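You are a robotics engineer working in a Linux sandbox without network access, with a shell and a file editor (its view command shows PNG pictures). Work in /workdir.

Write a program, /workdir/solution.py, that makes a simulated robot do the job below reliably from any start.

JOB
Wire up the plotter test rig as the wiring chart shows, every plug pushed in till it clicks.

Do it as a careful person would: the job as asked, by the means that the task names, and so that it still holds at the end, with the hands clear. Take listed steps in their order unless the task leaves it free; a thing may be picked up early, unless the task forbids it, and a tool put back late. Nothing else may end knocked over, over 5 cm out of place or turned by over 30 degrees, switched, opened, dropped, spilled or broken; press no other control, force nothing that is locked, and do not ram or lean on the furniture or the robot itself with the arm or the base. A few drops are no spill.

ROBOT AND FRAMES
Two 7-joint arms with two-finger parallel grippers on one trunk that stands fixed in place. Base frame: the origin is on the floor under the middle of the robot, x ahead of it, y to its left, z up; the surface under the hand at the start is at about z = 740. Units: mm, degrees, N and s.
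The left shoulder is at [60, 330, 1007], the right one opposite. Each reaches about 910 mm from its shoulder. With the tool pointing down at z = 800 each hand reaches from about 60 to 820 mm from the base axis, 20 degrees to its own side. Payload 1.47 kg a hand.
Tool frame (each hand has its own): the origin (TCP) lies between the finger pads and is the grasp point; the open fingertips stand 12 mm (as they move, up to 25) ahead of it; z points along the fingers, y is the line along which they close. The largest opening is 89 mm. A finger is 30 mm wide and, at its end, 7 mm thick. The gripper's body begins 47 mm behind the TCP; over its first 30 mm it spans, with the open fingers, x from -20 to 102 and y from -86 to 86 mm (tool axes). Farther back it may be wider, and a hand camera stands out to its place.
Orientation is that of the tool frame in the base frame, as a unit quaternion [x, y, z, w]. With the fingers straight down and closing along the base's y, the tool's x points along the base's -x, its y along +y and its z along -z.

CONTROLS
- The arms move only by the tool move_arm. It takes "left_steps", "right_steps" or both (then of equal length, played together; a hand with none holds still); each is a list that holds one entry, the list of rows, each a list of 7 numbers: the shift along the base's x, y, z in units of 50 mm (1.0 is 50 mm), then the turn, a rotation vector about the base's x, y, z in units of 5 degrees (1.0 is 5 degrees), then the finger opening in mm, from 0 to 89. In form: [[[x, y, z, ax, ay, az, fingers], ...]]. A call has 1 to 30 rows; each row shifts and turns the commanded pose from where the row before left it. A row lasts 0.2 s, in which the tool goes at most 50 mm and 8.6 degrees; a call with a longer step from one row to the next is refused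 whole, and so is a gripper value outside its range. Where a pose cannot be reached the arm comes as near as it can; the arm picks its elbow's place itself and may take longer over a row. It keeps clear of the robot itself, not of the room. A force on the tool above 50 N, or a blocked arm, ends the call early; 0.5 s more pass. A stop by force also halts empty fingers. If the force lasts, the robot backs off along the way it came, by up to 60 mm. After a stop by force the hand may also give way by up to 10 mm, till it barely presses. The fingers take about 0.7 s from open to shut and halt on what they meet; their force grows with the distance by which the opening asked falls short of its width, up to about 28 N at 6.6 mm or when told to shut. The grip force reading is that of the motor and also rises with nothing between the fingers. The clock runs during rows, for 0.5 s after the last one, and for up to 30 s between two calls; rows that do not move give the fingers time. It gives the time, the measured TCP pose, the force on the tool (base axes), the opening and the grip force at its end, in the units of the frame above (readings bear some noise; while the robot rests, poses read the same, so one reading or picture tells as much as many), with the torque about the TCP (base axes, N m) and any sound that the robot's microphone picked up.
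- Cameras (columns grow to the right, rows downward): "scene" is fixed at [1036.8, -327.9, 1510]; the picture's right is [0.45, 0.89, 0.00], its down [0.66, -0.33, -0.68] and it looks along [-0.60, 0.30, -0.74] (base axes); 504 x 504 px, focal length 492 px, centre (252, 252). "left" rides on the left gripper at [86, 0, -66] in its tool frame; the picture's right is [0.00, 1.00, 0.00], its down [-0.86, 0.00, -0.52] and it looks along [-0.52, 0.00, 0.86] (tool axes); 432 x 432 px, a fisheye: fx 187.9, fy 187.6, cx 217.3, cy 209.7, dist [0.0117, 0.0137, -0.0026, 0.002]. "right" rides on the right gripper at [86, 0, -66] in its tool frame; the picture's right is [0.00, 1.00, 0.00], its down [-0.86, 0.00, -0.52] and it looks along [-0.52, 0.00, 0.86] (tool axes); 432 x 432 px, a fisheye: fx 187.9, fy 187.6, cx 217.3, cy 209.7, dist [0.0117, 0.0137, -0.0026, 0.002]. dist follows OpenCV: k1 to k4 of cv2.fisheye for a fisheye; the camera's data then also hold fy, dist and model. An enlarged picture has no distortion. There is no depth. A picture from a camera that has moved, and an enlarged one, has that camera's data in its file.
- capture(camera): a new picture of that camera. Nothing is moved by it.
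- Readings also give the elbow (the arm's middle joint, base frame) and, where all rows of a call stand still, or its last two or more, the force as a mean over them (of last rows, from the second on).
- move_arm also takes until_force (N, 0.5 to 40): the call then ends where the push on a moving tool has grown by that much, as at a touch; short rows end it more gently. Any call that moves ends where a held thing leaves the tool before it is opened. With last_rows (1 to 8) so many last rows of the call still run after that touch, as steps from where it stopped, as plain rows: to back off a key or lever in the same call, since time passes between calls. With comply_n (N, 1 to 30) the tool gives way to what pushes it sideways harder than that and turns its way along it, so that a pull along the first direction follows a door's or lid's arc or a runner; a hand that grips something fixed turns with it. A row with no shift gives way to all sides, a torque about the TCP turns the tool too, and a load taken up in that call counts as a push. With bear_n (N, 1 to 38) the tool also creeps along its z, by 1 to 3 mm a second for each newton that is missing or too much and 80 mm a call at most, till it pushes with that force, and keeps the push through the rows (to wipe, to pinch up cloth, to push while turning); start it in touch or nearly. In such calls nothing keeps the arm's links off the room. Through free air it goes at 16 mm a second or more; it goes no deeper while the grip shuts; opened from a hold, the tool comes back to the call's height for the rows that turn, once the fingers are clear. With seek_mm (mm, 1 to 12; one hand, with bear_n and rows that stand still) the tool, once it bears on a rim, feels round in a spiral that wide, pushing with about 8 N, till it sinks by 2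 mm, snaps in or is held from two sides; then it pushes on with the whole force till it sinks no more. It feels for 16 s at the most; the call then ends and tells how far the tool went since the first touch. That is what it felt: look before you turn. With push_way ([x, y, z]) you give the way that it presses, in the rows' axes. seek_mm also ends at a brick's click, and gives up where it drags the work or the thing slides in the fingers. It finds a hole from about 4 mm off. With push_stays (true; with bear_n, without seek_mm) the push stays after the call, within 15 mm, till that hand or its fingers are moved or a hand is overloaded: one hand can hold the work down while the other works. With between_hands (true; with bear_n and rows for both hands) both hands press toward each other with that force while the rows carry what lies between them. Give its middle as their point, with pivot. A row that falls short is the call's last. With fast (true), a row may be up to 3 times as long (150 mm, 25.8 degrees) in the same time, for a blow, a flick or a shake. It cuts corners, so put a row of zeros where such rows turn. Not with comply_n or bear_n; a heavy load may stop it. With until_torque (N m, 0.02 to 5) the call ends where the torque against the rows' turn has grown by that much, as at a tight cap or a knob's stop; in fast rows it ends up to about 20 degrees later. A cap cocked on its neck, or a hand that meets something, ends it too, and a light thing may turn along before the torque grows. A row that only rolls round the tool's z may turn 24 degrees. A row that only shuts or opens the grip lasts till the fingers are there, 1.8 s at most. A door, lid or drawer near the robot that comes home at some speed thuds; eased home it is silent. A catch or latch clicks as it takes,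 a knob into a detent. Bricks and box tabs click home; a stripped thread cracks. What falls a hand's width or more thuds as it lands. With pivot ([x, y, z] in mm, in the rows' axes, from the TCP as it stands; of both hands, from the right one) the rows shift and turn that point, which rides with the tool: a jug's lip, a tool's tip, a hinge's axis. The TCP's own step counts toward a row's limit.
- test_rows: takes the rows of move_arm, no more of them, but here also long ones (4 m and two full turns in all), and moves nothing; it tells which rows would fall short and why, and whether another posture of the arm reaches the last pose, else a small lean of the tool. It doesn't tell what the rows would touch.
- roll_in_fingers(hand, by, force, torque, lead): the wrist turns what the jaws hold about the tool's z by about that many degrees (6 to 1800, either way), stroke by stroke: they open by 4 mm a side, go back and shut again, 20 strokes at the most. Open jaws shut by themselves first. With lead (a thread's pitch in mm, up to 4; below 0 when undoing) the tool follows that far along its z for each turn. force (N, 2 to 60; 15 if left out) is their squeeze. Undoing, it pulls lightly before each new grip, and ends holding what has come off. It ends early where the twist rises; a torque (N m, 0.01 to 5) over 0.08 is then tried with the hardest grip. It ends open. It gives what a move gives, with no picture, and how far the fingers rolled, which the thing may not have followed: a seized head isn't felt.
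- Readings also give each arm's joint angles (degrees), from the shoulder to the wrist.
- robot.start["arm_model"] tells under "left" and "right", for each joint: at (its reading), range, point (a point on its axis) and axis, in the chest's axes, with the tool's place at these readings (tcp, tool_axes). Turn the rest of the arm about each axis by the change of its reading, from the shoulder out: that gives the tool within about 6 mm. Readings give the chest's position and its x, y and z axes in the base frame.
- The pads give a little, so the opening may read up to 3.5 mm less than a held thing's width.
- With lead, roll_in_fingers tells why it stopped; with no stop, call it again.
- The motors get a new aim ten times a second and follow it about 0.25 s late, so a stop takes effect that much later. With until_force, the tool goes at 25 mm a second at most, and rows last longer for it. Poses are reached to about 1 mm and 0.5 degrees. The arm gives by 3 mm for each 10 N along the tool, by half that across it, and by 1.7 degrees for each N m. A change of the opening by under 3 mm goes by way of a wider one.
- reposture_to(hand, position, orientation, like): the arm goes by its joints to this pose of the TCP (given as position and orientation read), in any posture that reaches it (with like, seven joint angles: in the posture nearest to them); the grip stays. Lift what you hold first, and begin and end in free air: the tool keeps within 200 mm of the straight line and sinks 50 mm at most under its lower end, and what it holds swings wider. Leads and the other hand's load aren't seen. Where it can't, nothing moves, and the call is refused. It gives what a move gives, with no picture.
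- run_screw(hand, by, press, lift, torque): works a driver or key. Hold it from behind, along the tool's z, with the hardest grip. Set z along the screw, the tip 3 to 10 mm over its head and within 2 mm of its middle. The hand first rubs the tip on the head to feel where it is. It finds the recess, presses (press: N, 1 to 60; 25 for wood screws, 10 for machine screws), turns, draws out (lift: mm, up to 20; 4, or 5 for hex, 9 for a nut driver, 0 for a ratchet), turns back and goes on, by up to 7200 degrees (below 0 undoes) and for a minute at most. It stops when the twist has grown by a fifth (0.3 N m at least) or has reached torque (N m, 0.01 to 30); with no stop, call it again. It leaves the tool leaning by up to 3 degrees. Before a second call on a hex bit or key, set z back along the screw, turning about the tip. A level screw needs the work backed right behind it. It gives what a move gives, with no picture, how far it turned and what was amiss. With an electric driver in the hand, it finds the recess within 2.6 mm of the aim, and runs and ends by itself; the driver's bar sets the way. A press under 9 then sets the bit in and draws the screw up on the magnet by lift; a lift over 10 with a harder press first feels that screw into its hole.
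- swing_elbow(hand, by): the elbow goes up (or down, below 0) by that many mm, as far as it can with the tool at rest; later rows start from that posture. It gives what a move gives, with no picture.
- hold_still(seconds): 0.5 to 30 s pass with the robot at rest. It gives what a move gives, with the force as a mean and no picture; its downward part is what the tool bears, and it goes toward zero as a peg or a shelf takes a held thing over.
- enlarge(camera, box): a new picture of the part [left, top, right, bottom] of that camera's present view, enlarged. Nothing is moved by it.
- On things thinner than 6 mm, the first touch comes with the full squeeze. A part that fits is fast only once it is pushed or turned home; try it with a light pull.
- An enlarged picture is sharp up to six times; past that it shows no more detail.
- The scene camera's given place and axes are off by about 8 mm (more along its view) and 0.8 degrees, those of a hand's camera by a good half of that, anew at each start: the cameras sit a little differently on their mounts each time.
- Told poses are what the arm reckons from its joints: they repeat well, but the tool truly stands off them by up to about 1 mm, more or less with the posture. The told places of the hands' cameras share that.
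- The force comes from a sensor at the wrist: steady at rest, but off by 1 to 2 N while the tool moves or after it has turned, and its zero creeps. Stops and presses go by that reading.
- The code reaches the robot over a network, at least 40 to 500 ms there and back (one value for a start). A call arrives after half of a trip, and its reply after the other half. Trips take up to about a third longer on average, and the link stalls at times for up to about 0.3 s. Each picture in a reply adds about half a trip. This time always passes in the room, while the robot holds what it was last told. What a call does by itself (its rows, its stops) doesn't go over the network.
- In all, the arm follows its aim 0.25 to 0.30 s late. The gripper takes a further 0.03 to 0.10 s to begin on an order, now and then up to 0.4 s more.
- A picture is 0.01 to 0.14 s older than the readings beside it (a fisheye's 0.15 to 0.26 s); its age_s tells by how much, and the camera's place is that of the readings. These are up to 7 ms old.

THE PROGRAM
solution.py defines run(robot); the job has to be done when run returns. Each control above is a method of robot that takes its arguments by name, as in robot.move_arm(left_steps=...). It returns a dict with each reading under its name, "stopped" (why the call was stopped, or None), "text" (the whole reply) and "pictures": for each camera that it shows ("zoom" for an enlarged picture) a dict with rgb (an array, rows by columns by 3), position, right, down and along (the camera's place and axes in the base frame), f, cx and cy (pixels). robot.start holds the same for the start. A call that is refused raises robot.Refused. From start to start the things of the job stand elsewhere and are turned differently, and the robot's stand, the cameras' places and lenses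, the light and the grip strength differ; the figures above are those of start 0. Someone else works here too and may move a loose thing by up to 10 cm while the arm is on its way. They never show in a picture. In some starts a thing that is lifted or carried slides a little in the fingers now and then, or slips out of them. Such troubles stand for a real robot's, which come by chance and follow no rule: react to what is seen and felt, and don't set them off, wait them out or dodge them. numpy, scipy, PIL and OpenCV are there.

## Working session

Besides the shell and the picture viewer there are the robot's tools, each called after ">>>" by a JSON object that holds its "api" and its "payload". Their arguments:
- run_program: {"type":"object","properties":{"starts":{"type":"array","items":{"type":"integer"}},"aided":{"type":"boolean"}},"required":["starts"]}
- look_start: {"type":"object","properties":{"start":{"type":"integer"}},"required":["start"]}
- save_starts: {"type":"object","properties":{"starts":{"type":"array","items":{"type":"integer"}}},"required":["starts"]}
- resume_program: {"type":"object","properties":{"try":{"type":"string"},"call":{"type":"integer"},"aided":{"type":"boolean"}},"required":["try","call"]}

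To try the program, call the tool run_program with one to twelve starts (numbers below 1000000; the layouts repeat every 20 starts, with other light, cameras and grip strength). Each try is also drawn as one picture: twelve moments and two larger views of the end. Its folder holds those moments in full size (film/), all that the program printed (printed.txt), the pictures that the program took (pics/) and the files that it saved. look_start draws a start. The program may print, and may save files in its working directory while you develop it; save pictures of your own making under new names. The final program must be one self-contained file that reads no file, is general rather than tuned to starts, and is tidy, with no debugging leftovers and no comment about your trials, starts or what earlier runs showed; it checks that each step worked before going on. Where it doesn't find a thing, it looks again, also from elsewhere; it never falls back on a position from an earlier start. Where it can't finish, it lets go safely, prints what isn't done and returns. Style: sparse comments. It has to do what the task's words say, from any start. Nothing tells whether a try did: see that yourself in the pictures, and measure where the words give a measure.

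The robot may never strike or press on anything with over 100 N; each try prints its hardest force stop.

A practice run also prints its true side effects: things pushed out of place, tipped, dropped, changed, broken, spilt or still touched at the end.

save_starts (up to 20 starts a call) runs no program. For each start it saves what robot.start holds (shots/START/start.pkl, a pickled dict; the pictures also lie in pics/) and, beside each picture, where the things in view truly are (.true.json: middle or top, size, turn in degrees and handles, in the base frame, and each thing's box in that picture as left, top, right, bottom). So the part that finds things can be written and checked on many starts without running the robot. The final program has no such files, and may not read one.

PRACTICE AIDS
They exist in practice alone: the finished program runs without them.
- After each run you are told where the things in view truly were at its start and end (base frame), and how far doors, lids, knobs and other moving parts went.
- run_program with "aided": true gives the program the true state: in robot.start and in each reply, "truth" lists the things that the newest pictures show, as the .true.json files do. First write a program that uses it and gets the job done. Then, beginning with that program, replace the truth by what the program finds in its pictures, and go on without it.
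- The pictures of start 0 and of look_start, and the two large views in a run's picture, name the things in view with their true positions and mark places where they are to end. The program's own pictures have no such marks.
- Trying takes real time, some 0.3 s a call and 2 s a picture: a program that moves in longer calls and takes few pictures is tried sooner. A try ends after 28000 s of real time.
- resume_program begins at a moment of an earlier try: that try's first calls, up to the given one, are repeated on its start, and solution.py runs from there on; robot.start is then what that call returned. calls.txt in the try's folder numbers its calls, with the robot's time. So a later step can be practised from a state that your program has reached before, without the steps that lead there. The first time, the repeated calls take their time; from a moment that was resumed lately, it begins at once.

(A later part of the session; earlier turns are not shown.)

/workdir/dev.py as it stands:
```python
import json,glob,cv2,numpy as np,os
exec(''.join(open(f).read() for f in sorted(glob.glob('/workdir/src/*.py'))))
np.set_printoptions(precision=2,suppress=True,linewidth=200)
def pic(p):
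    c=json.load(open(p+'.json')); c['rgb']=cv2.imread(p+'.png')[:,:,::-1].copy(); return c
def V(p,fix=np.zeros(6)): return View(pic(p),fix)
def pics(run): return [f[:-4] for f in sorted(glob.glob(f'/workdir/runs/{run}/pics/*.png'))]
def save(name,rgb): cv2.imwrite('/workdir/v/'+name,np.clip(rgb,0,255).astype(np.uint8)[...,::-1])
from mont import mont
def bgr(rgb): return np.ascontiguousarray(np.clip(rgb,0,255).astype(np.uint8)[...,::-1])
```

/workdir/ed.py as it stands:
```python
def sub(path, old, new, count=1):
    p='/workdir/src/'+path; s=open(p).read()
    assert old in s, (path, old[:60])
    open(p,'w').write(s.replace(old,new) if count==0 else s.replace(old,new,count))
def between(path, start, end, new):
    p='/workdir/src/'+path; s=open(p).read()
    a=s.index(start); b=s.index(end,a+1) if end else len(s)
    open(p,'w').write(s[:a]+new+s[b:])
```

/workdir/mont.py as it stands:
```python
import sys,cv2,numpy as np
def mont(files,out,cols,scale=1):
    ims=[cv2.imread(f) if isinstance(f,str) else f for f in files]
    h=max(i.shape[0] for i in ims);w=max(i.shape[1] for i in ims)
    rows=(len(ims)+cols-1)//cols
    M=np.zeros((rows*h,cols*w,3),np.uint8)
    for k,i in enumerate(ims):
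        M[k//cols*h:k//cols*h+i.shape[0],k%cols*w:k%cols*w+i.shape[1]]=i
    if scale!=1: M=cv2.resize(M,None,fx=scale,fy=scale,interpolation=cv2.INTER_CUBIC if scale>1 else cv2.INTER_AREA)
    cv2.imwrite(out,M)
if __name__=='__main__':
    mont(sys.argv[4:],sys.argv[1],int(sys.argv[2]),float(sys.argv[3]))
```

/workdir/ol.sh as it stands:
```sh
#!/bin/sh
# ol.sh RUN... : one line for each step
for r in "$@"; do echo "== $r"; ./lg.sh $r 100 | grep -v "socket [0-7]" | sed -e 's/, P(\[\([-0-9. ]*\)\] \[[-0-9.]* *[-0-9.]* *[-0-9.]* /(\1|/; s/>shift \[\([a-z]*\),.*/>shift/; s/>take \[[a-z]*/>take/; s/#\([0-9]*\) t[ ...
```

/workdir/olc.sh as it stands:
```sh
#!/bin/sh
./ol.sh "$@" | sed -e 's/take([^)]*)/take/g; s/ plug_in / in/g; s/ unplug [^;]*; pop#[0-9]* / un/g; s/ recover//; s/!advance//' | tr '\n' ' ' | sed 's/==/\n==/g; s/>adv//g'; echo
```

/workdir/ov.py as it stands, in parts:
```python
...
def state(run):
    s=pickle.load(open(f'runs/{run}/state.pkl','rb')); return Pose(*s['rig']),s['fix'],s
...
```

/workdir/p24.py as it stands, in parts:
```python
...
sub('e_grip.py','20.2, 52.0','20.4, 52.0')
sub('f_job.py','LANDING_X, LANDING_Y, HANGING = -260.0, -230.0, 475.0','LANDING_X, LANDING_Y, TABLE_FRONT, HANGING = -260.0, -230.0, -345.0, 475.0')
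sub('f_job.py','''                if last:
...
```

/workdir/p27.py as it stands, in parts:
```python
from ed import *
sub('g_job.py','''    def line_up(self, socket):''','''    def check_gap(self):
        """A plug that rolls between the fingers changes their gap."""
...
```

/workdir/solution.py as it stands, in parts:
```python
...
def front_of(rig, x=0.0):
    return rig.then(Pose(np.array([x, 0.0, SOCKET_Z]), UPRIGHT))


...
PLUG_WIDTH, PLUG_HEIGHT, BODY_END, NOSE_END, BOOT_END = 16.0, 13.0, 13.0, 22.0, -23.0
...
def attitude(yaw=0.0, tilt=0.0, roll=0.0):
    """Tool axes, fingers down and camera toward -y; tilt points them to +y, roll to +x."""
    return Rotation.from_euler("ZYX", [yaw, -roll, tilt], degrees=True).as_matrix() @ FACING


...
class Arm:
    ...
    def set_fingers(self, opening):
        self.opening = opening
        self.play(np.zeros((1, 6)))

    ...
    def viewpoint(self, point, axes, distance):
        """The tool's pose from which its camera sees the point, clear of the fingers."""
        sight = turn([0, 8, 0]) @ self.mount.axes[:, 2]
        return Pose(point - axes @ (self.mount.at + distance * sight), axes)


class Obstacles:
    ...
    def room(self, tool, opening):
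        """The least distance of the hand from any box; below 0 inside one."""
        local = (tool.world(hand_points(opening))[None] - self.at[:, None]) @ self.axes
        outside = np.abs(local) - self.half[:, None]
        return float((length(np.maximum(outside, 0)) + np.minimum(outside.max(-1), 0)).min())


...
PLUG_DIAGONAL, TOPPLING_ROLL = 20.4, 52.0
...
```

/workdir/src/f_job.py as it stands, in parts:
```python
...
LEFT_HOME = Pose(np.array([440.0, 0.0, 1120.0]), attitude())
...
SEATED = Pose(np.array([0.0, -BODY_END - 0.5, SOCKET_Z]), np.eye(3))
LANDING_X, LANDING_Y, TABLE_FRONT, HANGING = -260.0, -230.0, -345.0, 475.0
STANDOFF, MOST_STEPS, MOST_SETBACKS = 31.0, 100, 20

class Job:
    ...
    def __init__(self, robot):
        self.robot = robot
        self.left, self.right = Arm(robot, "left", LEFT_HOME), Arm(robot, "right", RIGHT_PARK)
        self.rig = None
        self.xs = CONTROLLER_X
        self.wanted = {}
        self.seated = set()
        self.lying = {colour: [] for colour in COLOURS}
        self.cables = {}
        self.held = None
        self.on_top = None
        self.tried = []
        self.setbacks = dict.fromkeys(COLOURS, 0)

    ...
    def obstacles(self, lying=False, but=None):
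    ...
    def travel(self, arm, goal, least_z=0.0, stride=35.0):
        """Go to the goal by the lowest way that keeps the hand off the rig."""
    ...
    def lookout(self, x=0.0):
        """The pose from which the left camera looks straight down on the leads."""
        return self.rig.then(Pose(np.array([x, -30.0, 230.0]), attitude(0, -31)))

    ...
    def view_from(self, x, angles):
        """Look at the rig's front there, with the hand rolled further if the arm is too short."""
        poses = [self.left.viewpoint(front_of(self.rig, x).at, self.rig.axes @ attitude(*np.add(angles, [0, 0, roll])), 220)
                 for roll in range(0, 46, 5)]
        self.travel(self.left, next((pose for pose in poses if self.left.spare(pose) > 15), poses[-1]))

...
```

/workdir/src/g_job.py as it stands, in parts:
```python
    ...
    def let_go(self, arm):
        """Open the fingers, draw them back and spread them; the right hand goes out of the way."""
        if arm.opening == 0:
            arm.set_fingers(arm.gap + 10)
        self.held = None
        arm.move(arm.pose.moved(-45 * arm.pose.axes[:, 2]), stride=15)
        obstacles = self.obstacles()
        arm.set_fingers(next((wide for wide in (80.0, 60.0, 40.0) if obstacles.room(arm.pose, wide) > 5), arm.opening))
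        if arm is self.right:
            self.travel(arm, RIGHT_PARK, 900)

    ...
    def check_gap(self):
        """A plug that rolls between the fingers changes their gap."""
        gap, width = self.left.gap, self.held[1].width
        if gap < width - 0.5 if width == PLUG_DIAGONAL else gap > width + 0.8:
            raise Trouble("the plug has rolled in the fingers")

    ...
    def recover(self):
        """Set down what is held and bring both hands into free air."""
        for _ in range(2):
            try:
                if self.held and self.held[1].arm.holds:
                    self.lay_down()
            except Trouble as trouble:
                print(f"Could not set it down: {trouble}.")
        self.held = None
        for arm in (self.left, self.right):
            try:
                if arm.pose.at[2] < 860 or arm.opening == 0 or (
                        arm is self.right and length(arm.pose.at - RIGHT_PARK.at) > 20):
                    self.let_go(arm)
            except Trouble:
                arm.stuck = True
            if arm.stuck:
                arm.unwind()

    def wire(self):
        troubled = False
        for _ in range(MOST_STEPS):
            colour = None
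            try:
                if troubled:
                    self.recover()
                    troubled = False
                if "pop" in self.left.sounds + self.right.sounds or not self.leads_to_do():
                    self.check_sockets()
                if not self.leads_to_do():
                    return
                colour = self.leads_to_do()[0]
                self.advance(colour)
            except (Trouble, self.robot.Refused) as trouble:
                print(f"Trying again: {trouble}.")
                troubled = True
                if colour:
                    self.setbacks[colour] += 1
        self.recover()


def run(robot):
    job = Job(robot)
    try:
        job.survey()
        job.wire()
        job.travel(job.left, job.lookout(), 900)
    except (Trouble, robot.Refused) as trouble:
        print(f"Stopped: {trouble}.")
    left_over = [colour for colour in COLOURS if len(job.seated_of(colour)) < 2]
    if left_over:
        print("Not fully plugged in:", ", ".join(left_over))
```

```bash
cd /workdir; cat > p28.py <<'E'
from ed import *
sub('f_job.py','''        self.robot = robot
        self.left,''','''        self.troubles = (Trouble, robot.Refused, ValueError, cv2.error)
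        self.left,''')
sub('f_job.py','''            except Trouble:
                if last:''','''            except self.troubles:
                if last:''')
sub('g_job.py','''            except Trouble as trouble:
                print(f"Could not''','''            except self.troubles as trouble:
                print(f"Could not''')
sub('g_job.py','''            except Trouble:
                arm.stuck = True''','''            except self.troubles:
                arm.stuck = True''')
sub('g_job.py','except (Trouble, self.robot.Refused) as trouble:','except self.troubles as trouble:')
sub('g_job.py','''        job.travel(job.left, job.lookout(), 900)
    except (Trouble, robot.Refused) as trouble:''','''        job.travel(job.left, LEFT_HOME)
    except job.troubles as trouble:''')
sub('g_job.py','''        gap, width = self.left.gap, self.held[1].width
        if gap < width - 0.5 if width == PLUG_DIAGONAL else gap > width + 0.8:
''','''        gap, by_corners = self.left.gap, self.held[1].width == PLUG_DIAGONAL
        if (gap < PLUG_DIAGONAL - 0.5) if by_corners else (gap > PLUG_WIDTH + 0.8):
''')
sub('f_job.py','''        poses = [self.left.viewpoint(front_of(self.rig, x).at, self.rig.axes @ attitude(*np.add(angles, [0, 0, roll])), 220)
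                 for roll in range(0, 46, 5)]''','''        (yaw, tilt, roll), point = angles, front_of(self.rig, x).at
        poses = [self.left.viewpoint(point, self.rig.axes @ attitude(yaw, tilt, roll + more), 220)
                 for more in range(0, 46, 5)]''')
sub('g_job.py','''        arm.set_fingers(next((wide for wide in (80.0, 60.0, 40.0) if obstacles.room(arm.pose, wide) > 5), arm.opening))
''','''        openings = [wide for wide in (40.0, 60.0, 80.0) if obstacles.room(arm.pose, wide) > 5]
        arm.set_fingers(max([arm.opening, *openings]))
''')
sub('f_job.py','LANDING_X, LANDING_Y, TABLE_FRONT, HANGING = -260.0, -230.0, -345.0, 475.0\n','LANDING_X, LANDING_Y, TABLE_FRONT = -260.0, -230.0, -345.0  # in the rig\'s frame\nHANGING = 475.0  # how far a lead hangs down from one end\n')
E
python3 p28.py; grep -n "self.robot" src/f_job.py src/g_job.py; cat build.sh; ./build.sh final; python3 - <<'E'
import ast,re
s=open('/workdir/solution.py').read(); t=ast.parse(s)
names=set()
for n in ast.walk(t):
    if isinstance(n,(ast.FunctionDef,ast.ClassDef)): names.add(n.name)
    if isinstance(n,ast.Name) and isinstance(n.ctx,ast.Store): names.add(n.id)
    if isinstance(n,ast.Attribute) and isinstance(n.ctx,ast.Store): names.add(n.attr)
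    if isinstance(n,ast.alias): names.add(n.asname or n.name)
    if isinstance(n,ast.arg): names.add(n.arg)
print([n for n in names if len(re.findall(r'\b'+n+r'\b',s))<2], max(map(len,s.split('\n'))))
import builtins,symtable
g={}; exec(s,g)
def walk(tb):
    for sy in tb.get_symbols():
        if sy.is_global() and sy.is_referenced() and sy.get_name() not in g and not hasattr(builtins,sy.get_name()): print('undefined',sy.get_name(),tb.get_name())
    for c in tb.get_children(): walk(c)
walk(symtable.symtable(s,'s','exec'))
E
./build.sh
```

```text
#!/bin/sh
cd /workdir
if [ "$1" = final ]; then cat src/*.py > solution.py; else cat src/*.py debug.py $2 > solution.py; fi
python3 -c "import solution" && wc -l solution.py
1462 solution.py
['run'] 117
1545 solution.py
```

>>> {"api": "run_program", "payload": {"starts": [114,137,104,136,129,102,110,117,128,109]}}

```text
start 114: the program ran to its end; ended at 507 s after 431 calls; force stops 0; side effects: none; picture: runs/030_start114/film.png
truly, at the start (base frame, mm): yellow lead middle [578.0, -155.0, 744.0]; yellow plug middle [557.0, -23.0, 747.0], turned -4.0 degrees; yellow plug middle [632.0, -39.0, 747.0], turned -8.0 degrees; blue lead middle [389.0, -93.0, 744.0]; blue plug middle [308.0, 13.0, 747.0], turned 27.0 degrees; blue plug middle [369.0, 30.0, 747.0], turned 24.0 degrees; red lead middle [605.0, -70.0, 743.0]; red plug middle [627.0, 57.0, 746.0], turned -22.0 degrees; red plug middle [688.0, 31.0, 746.0], turned -23.0 degrees; green lead middle [402.0, -46.0, 744.0]; green plug middle [429.0, 80.0, 746.0], turned -26.0 degrees; green plug middle [489.0, 51.0, 746.0], turned -27.0 degrees; wiring chart middle [546.0, 291.0, 873.0], turned 0.0 degrees
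truly, at the end (base frame, mm): yellow lead middle [450.0, -21.0, 760.0]; yellow plug middle [400.0, 101.0, 779.0], turned 0.0 degrees; yellow plug middle [485.0, 101.0, 779.0], turned -1.0 degrees; blue lead middle [652.0, -9.0, 757.0]; blue plug middle [525.0, 101.0, 778.0], turned 1.0 degrees; blue plug middle [779.0, 101.0, 778.0], turned -2.0 degrees; red lead middle [438.0, -9.0, 758.0]; red plug middle [311.0, 101.0, 779.0], turned 1.0 degrees; red plug middle [564.0, 101.0, 778.0], turned -1.0 degrees; green lead middle [645.0, -22.0, 759.0]; green plug middle [605.0, 101.0, 779.0], turned -1.0 degrees; green plug middle [690.0, 101.0, 778.0], turned 0.0 degrees; wiring chart middle [546.0, 291.0, 873.0], turned 0.0 degrees
seated [0, 1, 2, 3, 4, 5, 6, 7] t 507

start 137: the program ran to its end; ended at 891 s after 513 calls; force stops 0; side effects: none; picture: runs/030_start137/film.png
truly, at the start (base frame, mm): yellow lead middle [491.0, -211.0, 743.0]; yellow plug middle [475.0, -82.0, 747.0], turned -8.0 degrees; yellow plug middle [540.0, -91.0, 746.0], turned -8.0 degrees; blue lead middle [369.0, -164.0, 744.0]; blue plug middle [329.0, -27.0, 746.0], turned 4.0 degrees; blue plug middle [388.0, -53.0, 747.0], turned 13.0 degrees; red lead middle [759.0, -130.0, 743.0]; red plug middle [707.0, -11.0, 746.0], turned 9.0 degrees; red plug middle [772.0, -1.0, 746.0], turned 9.0 degrees; green lead middle [468.0, -102.0, 743.0]; green plug middle [469.0, 25.0, 746.0], turned -15.0 degrees; green plug middle [534.0, 11.0, 746.0], turned -16.0 degrees; wiring chart middle [536.0, 235.0, 873.0], turned 0.0 degrees
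truly, at the end (base frame, mm): yellow lead middle [449.0, -72.0, 759.0]; yellow plug middle [400.0, 51.0, 779.0], turned 0.0 degrees; yellow plug middle [485.0, 51.0, 778.0], turned 0.0 degrees; blue lead middle [651.0, -59.0, 757.0]; blue plug middle [525.0, 51.0, 778.0], turned 1.0 degrees; blue plug middle [779.0, 51.0, 778.0], turned -2.0 degrees; red lead middle [439.0, -59.0, 758.0]; red plug middle [310.0, 51.0, 779.0], turned 1.0 degrees; red plug middle [565.0, 51.0, 778.0], turned 0.0 degrees; green lead middle [647.0, -72.0, 759.0]; green plug middle [605.0, 51.0, 779.0], turned 0.0 degrees; green plug middle [690.0, 51.0, 778.0], turned -1.0 degrees; wiring chart middle [536.0, 235.0, 873.0], turned 0.0 degrees
Trying again: the plug has slid too far in the fingers.
seated [0, 1, 2, 3, 4, 5, 6, 7] t 891

start 104: the program ran to its end; ended at 611 s after 419 calls; force stops 0; side effects: none; picture: runs/030_start104/film.png
truly, at the start (base frame, mm): yellow lead middle [666.0, -185.0, 744.0]; yellow plug middle [576.0, -94.0, 747.0], turned 28.0 degrees; yellow plug middle [632.0, -59.0, 747.0], turned 30.0 degrees; blue lead middle [286.0, -174.0, 743.0]; blue plug middle [320.0, -49.0, 746.0], turned -30.0 degrees; blue plug middle [377.0, -82.0, 746.0], turned -30.0 degrees; red lead middle [662.0, -160.0, 744.0]; red plug middle [714.0, -41.0, 746.0], turned -39.0 degrees; red plug middle [767.0, -84.0, 746.0], turned -38.0 degrees; green lead middle [402.0, -136.0, 743.0]; green plug middle [437.0, -9.0, 746.0], turned -36.0 degrees; green plug middle [491.0, -48.0, 746.0], turned -36.0 degrees; wiring chart middle [530.0, 245.0, 873.0], turned 1.0 degrees
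truly, at the end (base frame, mm): yellow lead middle [450.0, -72.0, 760.0]; yellow plug middle [400.0, 51.0, 779.0], turned -1.0 degrees; yellow plug middle [485.0, 51.0, 778.0], turned 0.0 degrees; blue lead middle [652.0, -59.0, 757.0]; blue plug middle [525.0, 51.0, 778.0], turned 1.0 degrees; blue plug middle [780.0, 51.0, 778.0], turned -1.0 degrees; red lead middle [438.0, -60.0, 759.0]; red plug middle [311.0, 51.0, 779.0], turned 3.0 degrees; red plug middle [564.0, 51.0, 778.0], turned -1.0 degrees; green lead middle [657.0, -72.0, 759.0]; green plug middle [605.0, 51.0, 778.0], turned 0.0 degrees; green plug middle [690.0, 51.0, 778.0], turned -1.0 degrees; wiring chart middle [530.0, 245.0, 873.0], turned 1.0 degrees
truly, parts that move: hand granulator crank turns from 0 (shut) to 360 (open) degrees: 0 at the start, 0 to 0 on the way, 0 at the end
seated [0, 1, 2, 3, 4, 5, 6, 7] t 611

start 136: the program ran to its end; ended at 765 s after 459 calls; force stops 0; side effects: none; picture: runs/030_start136/film.png
truly, at the start (base frame, mm): yellow lead middle [658.0, -76.0, 743.0]; yellow plug middle [644.0, 53.0, 746.0], turned -9.0 degrees; yellow plug middle [709.0, 43.0, 746.0], turned -9.0 degrees; blue lead middle [351.0, -79.0, 743.0]; blue plug middle [341.0, 50.0, 746.0], turned -10.0 degrees; blue plug middle [406.0, 39.0, 746.0], turned -10.0 degrees; red lead middle [832.0, -143.0, 743.0]; red plug middle [783.0, -23.0, 746.0], turned 8.0 degrees; red plug middle [848.0, -15.0, 746.0], turned 8.0 degrees; green lead middle [561.0, -139.0, 743.0]; green plug middle [513.0, -19.0, 746.0], turned 7.0 degrees; green plug middle [578.0, -11.0, 746.0], turned 7.0 degrees; wiring chart middle [604.0, 291.0, 873.0], turned -1.0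 degrees
truly, at the end (base frame, mm): yellow lead middle [497.0, -22.0, 759.0]; yellow plug middle [450.0, 101.0, 778.0], turned 0.0 degrees; yellow plug middle [535.0, 101.0, 778.0], turned 0.0 degrees; blue lead middle [701.0, -9.0, 757.0]; blue plug middle [576.0, 101.0, 778.0], turned 2.0 degrees; blue plug middle [830.0, 101.0, 778.0], turned -2.0 degrees; red lead middle [487.0, -9.0, 759.0]; red plug middle [360.0, 101.0, 778.0], turned 1.0 degrees; red plug middle [615.0, 101.0, 778.0], turned -1.0 degrees; green lead middle [695.0, -22.0, 758.0]; green plug middle [655.0, 101.0, 778.0], turned -1.0 degrees; green plug middle [740.0, 101.0, 778.0], turned -1.0 degrees; wiring chart middle [604.0, 291.0, 873.0], turned -1.0 degrees
Trying again: the plug has slid too far in the fingers.
seated [0, 1, 2, 3, 4, 5, 6, 7] t 765

start 129: the program ran to its end; ended at 624 s after 453 calls; force stops 0; side effects: none; picture: runs/030_start129/film.png
truly, at the start (base frame, mm): yellow lead middle [752.0, 11.0, 744.0]; yellow plug middle [654.0, 95.0, 746.0], turned 35.0 degrees; yellow plug middle [708.0, 133.0, 746.0], turned 35.0 degrees; blue lead middle [407.0, -89.0, 742.0]; blue plug middle [376.0, 37.0, 746.0], turned -1.0 degrees; blue plug middle [442.0, 36.0, 746.0], turned -1.0 degrees; red lead middle [773.0, -35.0, 744.0]; red plug middle [799.0, 93.0, 747.0], turned -26.0 degrees; red plug middle [858.0, 62.0, 746.0], turned -27.0 degrees; green lead middle [532.0, -19.0, 743.0]; green plug middle [539.0, 110.0, 746.0], turned -18.0 degrees; green plug middle [602.0, 90.0, 746.0], turned -18.0 degrees; wiring chart middle [593.0, 393.0, 873.0], turned 1.0 degrees
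truly, at the end (base frame, mm): yellow lead middle [497.0, 78.0, 759.0]; yellow plug middle [450.0, 201.0, 778.0], turned 0.0 degrees; yellow plug middle [535.0, 201.0, 779.0], turned 0.0 degrees; blue lead middle [703.0, 91.0, 757.0]; blue plug middle [575.0, 201.0, 778.0], turned 1.0 degrees; blue plug middle [829.0, 201.0, 778.0], turned -2.0 degrees; red lead middle [488.0, 91.0, 758.0]; red plug middle [360.0, 201.0, 778.0], turned 0.0 degrees; red plug middle [615.0, 201.0, 778.0], turned -1.0 degrees; green lead middle [689.0, 79.0, 758.0]; green plug middle [655.0, 201.0, 778.0], turned 0.0 degrees; green plug middle [740.0, 201.0, 778.0], turned 0.0 degrees
seated [0, 1, 2, 3, 4, 5, 6, 7] t 624

start 102: the program ran to its end; ended at 550 s after 422 calls; force stops 0; side effects: none; picture: runs/030_start102/film.png
truly, at the start (base frame, mm): yellow lead middle [548.0, -58.0, 743.0]; yellow plug middle [576.0, 69.0, 746.0], turned -26.0 degrees; yellow plug middle [634.0, 38.0, 746.0], turned -26.0 degrees; blue lead middle [357.0, -50.0, 743.0]; blue plug middle [334.0, 77.0, 746.0], turned -4.0 degrees; blue plug middle [399.0, 72.0, 746.0], turned -4.0 degrees; red lead middle [708.0, -98.0, 743.0]; red plug middle [693.0, 31.0, 746.0], turned -8.0 degrees; red plug middle [759.0, 21.0, 746.0], turned -8.0 degrees; green lead middle [507.0, -61.0, 745.0]; green plug middle [458.0, 52.0, 746.0], turned 9.0 degrees; green plug middle [514.0, 72.0, 747.0], turned 9.0 degrees; wiring chart middle [507.0, 298.0, 873.0], turned 0.0 degrees
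truly, at the end (base frame, mm): yellow lead middle [448.0, -22.0, 758.0]; yellow plug middle [400.0, 101.0, 778.0], turned 0.0 degrees; yellow plug middle [485.0, 101.0, 778.0], turned 0.0 degrees; blue lead middle [650.0, -9.0, 758.0]; blue plug middle [525.0, 101.0, 778.0], turned 1.0 degrees; blue plug middle [779.0, 101.0, 778.0], turned -3.0 degrees; red lead middle [437.0, -9.0, 759.0]; red plug middle [310.0, 101.0, 778.0], turned 0.0 degrees; red plug middle [565.0, 101.0, 778.0], turned -1.0 degrees; green lead middle [640.0, -21.0, 759.0]; green plug middle [605.0, 101.0, 778.0], turned -1.0 degrees; green plug middle [690.0, 101.0, 778.0], turned 0.0 degrees; wiring chart middle [507.0, 298.0, 873.0], turned 0.0 degrees
Trying again: the fingers came down on something.
seated [0, 1, 2, 3, 4, 5, 6, 7] t 550

start 110: the program ran to its end; ended at 591 s after 448 calls; force stops 0; side effects: none; picture: runs/030_start110/film.png
truly, at the start (base frame, mm): yellow lead middle [606.0, -91.0, 744.0]; yellow plug middle [577.0, 36.0, 746.0], turned 1.0 degrees; yellow plug middle [643.0, 32.0, 746.0], turned -3.0 degrees; blue lead middle [350.0, -63.0, 743.0]; blue plug middle [340.0, 67.0, 746.0], turned -10.0 degrees; blue plug middle [404.0, 54.0, 746.0], turned -11.0 degrees; red lead middle [700.0, -127.0, 744.0]; red plug middle [743.0, -13.0, 746.0], turned -39.0 degrees; red plug middle [803.0, -39.0, 746.0], turned -35.0 degrees; green lead middle [428.0, -64.0, 744.0]; green plug middle [457.0, 61.0, 746.0], turned -25.0 degrees; green plug middle [516.0, 32.0, 746.0], turned -27.0 degrees; wiring chart middle [559.0, 292.0, 873.0], turned 1.0 degrees
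truly, at the end (base frame, mm): yellow lead middle [448.0, -22.0, 759.0]; yellow plug middle [400.0, 101.0, 778.0], turned 0.0 degrees; yellow plug middle [485.0, 101.0, 779.0], turned 0.0 degrees; blue lead middle [650.0, -9.0, 758.0]; blue plug middle [526.0, 101.0, 778.0], turned 1.0 degrees; blue plug middle [779.0, 101.0, 778.0], turned -4.0 degrees; red lead middle [436.0, -9.0, 759.0]; red plug middle [310.0, 101.0, 778.0], turned 1.0 degrees; red plug middle [565.0, 101.0, 778.0], turned -1.0 degrees; green lead middle [648.0, -21.0, 759.0]; green plug middle [605.0, 101.0, 778.0], turned 0.0 degrees; green plug middle [690.0, 101.0, 778.0], turned -1.0 degrees; wiring chart middle [559.0, 292.0, 873.0], turned 1.0 degrees
seated [0, 1, 2, 3, 4, 5, 6, 7] t 591

start 117: the program ran to its end; ended at 593 s after 483 calls; force stops 0; side effects: none; picture: runs/030_start117/film.png
truly, at the start (base frame, mm): yellow lead middle [491.0, -211.0, 743.0]; yellow plug middle [475.0, -82.0, 747.0], turned -8.0 degrees; yellow plug middle [540.0, -91.0, 746.0], turned -8.0 degrees; blue lead middle [369.0, -164.0, 744.0]; blue plug middle [329.0, -27.0, 746.0], turned 4.0 degrees; blue plug middle [388.0, -53.0, 747.0], turned 13.0 degrees; red lead middle [759.0, -130.0, 743.0]; red plug middle [707.0, -11.0, 746.0], turned 9.0 degrees; red plug middle [772.0, -1.0, 746.0], turned 9.0 degrees; green lead middle [468.0, -102.0, 743.0]; green plug middle [469.0, 25.0, 746.0], turned -15.0 degrees; green plug middle [534.0, 11.0, 746.0], turned -16.0 degrees; wiring chart middle [536.0, 235.0, 873.0], turned 0.0 degrees
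truly, at the end (base frame, mm): yellow lead middle [448.0, -72.0, 760.0]; yellow plug middle [400.0, 51.0, 779.0], turned 0.0 degrees; yellow plug middle [485.0, 51.0, 779.0], turned 0.0 degrees; blue lead middle [651.0, -59.0, 758.0]; blue plug middle [525.0, 51.0, 778.0], turned 1.0 degrees; blue plug middle [779.0, 51.0, 778.0], turned -3.0 degrees; red lead middle [436.0, -59.0, 758.0]; red plug middle [310.0, 51.0, 779.0], turned 1.0 degrees; red plug middle [565.0, 51.0, 778.0], turned -1.0 degrees; green lead middle [649.0, -72.0, 759.0]; green plug middle [605.0, 51.0, 779.0], turned 0.0 degrees; green plug middle [690.0, 51.0, 778.0], turned -1.0 degrees; wiring chart middle [536.0, 235.0, 873.0], turned 0.0 degrees
truly, parts that move: hand granulator crank turns from 0 (shut) to 360 (open) degrees: 0 at the start, 0 to 0 on the way, 0 at the end
seated [0, 1, 2, 3, 4, 5, 6, 7] t 592

start 128: the program ran to its end; ended at 586 s after 460 calls; force stops 0; side effects: none; picture: runs/030_start128/film.png
truly, at the start (base frame, mm): yellow lead middle [684.0, -98.0, 743.0]; yellow plug middle [656.0, 28.0, 746.0], turned -2.0 degrees; yellow plug middle [722.0, 26.0, 746.0], turned -2.0 degrees; blue lead middle [490.0, -223.0, 739.0]; blue plug middle [453.0, -100.0, 746.0], turned 2.0 degrees; blue plug middle [519.0, -97.0, 746.0], turned 2.0 degrees; red lead middle [771.0, -46.0, 743.0]; red plug middle [753.0, 88.0, 746.0], turned -20.0 degrees; red plug middle [815.0, 65.0, 746.0], turned -20.0 degrees; green lead middle [496.0, -37.0, 746.0]; green plug middle [500.0, 81.0, 746.0], turned -20.0 degrees; green plug middle [562.0, 58.0, 746.0], turned -20.0 degrees; wiring chart middle [613.0, 291.0, 873.0], turned 0.0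 degrees
truly, at the end (base frame, mm): yellow lead middle [496.0, -22.0, 759.0]; yellow plug middle [450.0, 101.0, 779.0], turned -1.0 degrees; yellow plug middle [535.0, 101.0, 778.0], turned 0.0 degrees; blue lead middle [705.0, -8.0, 758.0]; blue plug middle [575.0, 101.0, 779.0], turned 1.0 degrees; blue plug middle [829.0, 101.0, 778.0], turned -2.0 degrees; red lead middle [496.0, -8.0, 759.0]; red plug middle [360.0, 101.0, 778.0], turned 1.0 degrees; red plug middle [615.0, 101.0, 778.0], turned -1.0 degrees; green lead middle [699.0, -12.0, 759.0]; green plug middle [655.0, 101.0, 778.0], turned 0.0 degrees; green plug middle [740.0, 101.0, 778.0], turned -1.0 degrees; wiring chart middle [613.0, 291.0, 873.0], turned 0.0 degrees
seated [0, 1, 2, 3, 4, 5, 6, 7] t 586

start 109: the program ran to its end; ended at 769 s after 540 calls; force stops 0; side effects: none; picture: runs/030_start109/film.png
truly, at the start (base frame, mm): yellow lead middle [752.0, 11.0, 744.0]; yellow plug middle [654.0, 95.0, 746.0], turned 35.0 degrees; yellow plug middle [708.0, 133.0, 746.0], turned 35.0 degrees; blue lead middle [407.0, -89.0, 742.0]; blue plug middle [376.0, 37.0, 746.0], turned -1.0 degrees; blue plug middle [442.0, 36.0, 746.0], turned -1.0 degrees; red lead middle [773.0, -35.0, 744.0]; red plug middle [799.0, 93.0, 747.0], turned -26.0 degrees; red plug middle [858.0, 62.0, 746.0], turned -27.0 degrees; green lead middle [532.0, -19.0, 743.0]; green plug middle [539.0, 110.0, 746.0], turned -18.0 degrees; green plug middle [602.0, 90.0, 746.0], turned -18.0 degrees; wiring chart middle [593.0, 393.0, 873.0], turned 1.0 degrees
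truly, at the end (base frame, mm): yellow lead middle [504.0, 79.0, 763.0]; yellow plug middle [535.0, 201.0, 778.0], turned 180.0 degrees; yellow plug middle [450.0, 201.0, 779.0], turned 180.0 degrees; blue lead middle [702.0, 91.0, 757.0]; blue plug middle [575.0, 201.0, 778.0], turned 1.0 degrees; blue plug middle [829.0, 201.0, 778.0], turned -2.0 degrees; red lead middle [490.0, 91.0, 757.0]; red plug middle [361.0, 201.0, 778.0], turned 2.0 degrees; red plug middle [615.0, 201.0, 778.0], turned -2.0 degrees; green lead middle [698.0, 78.0, 758.0]; green plug middle [655.0, 201.0, 778.0], turned 0.0 degrees; green plug middle [740.0, 201.0, 778.0], turned -1.0 degrees
seated [0, 1, 2, 3, 4, 5, 6, 7] t 769
```

```bash
cd /workdir; ./olc.sh 030_start109 030_start137 030_start136 030_start102 | sed 's/ take / /g; s/\[\(.\)[a-z]*\]/\1/g' | cut -c1-300; for r in 030_start137 030_start136; do grep -B14 -m1 "!line_up" runs/$r/log.txt | grep -v enlarge | cut -c1-150; done; python3 - <<'E'
from dev import *
import ov
run='030_start109'; rig,fix,_=ov.state(run)
P=[p for p in pics(run) if p.endswith('zoom')][-8:]
ims=[cv2.resize(cv2.imread(P[i]+'.png'),(330,330)) for i in (0,5,1)]
f=sorted(glob.glob(f'runs/{run}/film/*'))[-1]; print(f)
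im=cv2.imread(f); ims.append(cv2.resize(im,(330*im.shape[1]//im.shape[0],330))[:,:330])
mont(ims,'v/b.png',4,1)
E
S=2 A=6 python3 ov.py 030_start109
```

```text
== 030_start109  ance b in1 un in7  b in1  g fetch  g in3 un in6  g in3  r fetch  r in2  r in4  y fetch  y in0  y shift y take_out 0 un lay_down  y fetch  y fetch  y in0  y in5 check_sockets;  
== 030_start137  ance b fetch  b in1 un in7  b in1  g fetch  g in3;  the plug has slid too far in the fingers lay_down  g in3 un in6  g in3  r fetch  r fetch  r in2  r in4  y fetch  y in0  y in5 check_sockets;  
== 030_start136  ance b in1;  the plug has slid too far in the fingers lay_down  b in1 un in7  b in1  g fetch  g in3 un in6  g in3  r fetch  r in2  r in4  y fetch  y in0  y in5 check_sockets;  
== 030_start102  ance b in1 un in7  b in1  g fetch;  the fingers came down on something  g fetch  g in6  g in3  r fetch  r in2  r in4  y fetch  y in0  y in5 check_sockets;  
        #195 t338 l n3 [277.3, -188.9, 789.9] F [-0.5, 0.0, 0.0] g 16.1     el [212, 182, 1216]
      <take True
    <pick True
    >plug_in [3]
      #196 swing_elbow ([277.2, -189.1, 789.9], [160.8, 160.2, 1230.0], None, 16.1)
      #197 t346 l n24 [605.6, 8.3, 799.2] F [-0.2, -0.3, -0.2] g 16.1     el [288, 251, 1181]
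      >line_up [3]
        #198 t347 l n1 [604.6, 9.1, 799.0] F [-0.3, -0.2, -0.6] g 16.1     el [288, 252, 1182]
        >check_gap []
        #199 t348 l n1 [604.7, 9.0, 799.0] F [-0.5, -0.2, -0.5] g 16.1     el [288, 252, 1182]
        >measure_hold [V]
          fits 0.71 0.65 1.00
        <measure_hold False
        !line_up the plug has slid too far in the fingers
          #57 t81 l n1 [404.7, 26.8, 766.6] F [0.0, -0.3, -0.5] g 16.0     el [164, 234, 1269]
        #58 t83 l n3 [404.9, 26.9, 789.1] F [0.1, 0.0, -0.6] g 16.0     el [153, 245, 1277]
      <take True
    <pick True
    >plug_in [1]
      #59 t86 l n14 [576.0, 57.4, 799.8] F [0.4, -0.3, -0.2] g 16.0     el [233, 220, 1223]
      >line_up [1]
        #60 t88 l n1 [575.8, 57.2, 799.8] F [-0.3, -0.2, -0.3] g 16.0     el [233, 220, 1223]
        >check_gap []
        #61 t89 l n1 [575.8, 57.2, 799.8] F [-0.4, -0.1, -0.3] g 16.0     el [233, 220, 1223]
        >measure_hold [V]
          fits 1.00
        <measure_hold False
        !line_up the plug has slid too far in the fingers
runs/030_start109/film/11_769s.png
```

View /workdir/v/b.png

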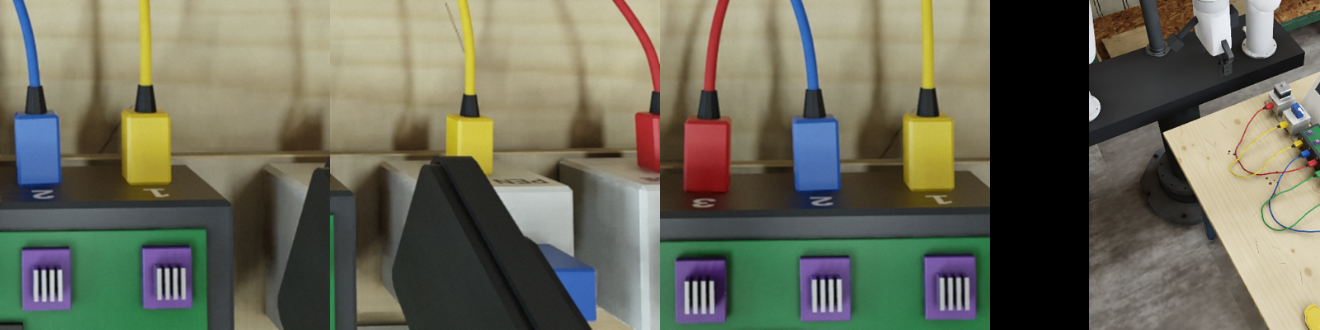

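View /workdir/v/a.png

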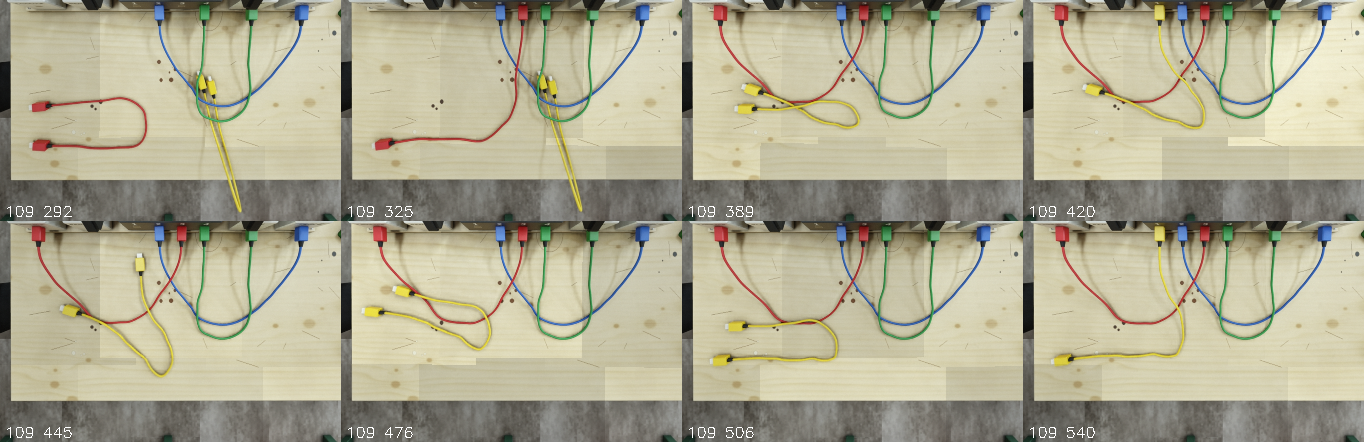

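```bash
cd /workdir; cp -r src old/src_030; ./build.sh final; grep -n "#" solution.py | cut -c1-140; grep -n "open(\|print(\|_log\|import" solution.py | cut -c1-130; tail -14 solution.py; md5sum solution.py
```

```text
1462 solution.py
164:# ---------------------------------------------------------------- the rig and its chart
335:# ---------------------------------------------------------------- plugs
493:# ---------------------------------------------------------------- cables
565:# ---------------------------------------------------------------- arms
747:# ---------------------------------------------------------------- grips
749:# hold is the pose of the gripped thing in the tool frame
799:# floor, ahead, tilt, askew, slack, flip
809:# ---------------------------------------------------------------- the job
817:LANDING_X, LANDING_Y, TABLE_FRONT = -260.0, -230.0, -345.0  # in the rig's frame
818:HANGING = 475.0  # how far a lead hangs down from one end
839:    # ------------------------------------------------------------ where things are
873:            arm.raise_elbow()  # stretched out, the upper arm passes close by the chart
897:    # ------------------------------------------------------------ survey
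969:    # ------------------------------------------------------------ looking at the leads
1060:    # ------------------------------------------------------------ choosing a grip
1094:    # ------------------------------------------------------------ picking up and setting down
1212:        # well inside the table, for another lead may come along and drop off
1245:    # ------------------------------------------------------------ plugging in
1357:    # ------------------------------------------------------------ the order of work
7:import itertools
8:from collections import namedtuple
10:import cv2
11:import numpy as np
12:from scipy.optimize import least_squares, linear_sum_assignment
13:from scipy.spatial import KDTree
14:from scipy.spatial.transform import Rotation
1418:                print(f"Could not set it down: {trouble}.")
1445:                print(f"Trying again: {trouble}.")
1459:        print(f"Stopped: {trouble}.")
1462:        print("Not fully plugged in:", ", ".join(left_over))
        self.recover()


def run(robot):
    job = Job(robot)
    try:
        job.survey()
        job.wire()
        job.travel(job.left, LEFT_HOME)
    except job.troubles as trouble:
        print(f"Stopped: {trouble}.")
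    left_over = [colour for colour in COLOURS if len(job.seated_of(colour)) < 2]
    if left_over:
        print("Not fully plugged in:", ", ".join(left_over))
eb10db0c47ee8beac689124a4b8042f6  solution.py
```

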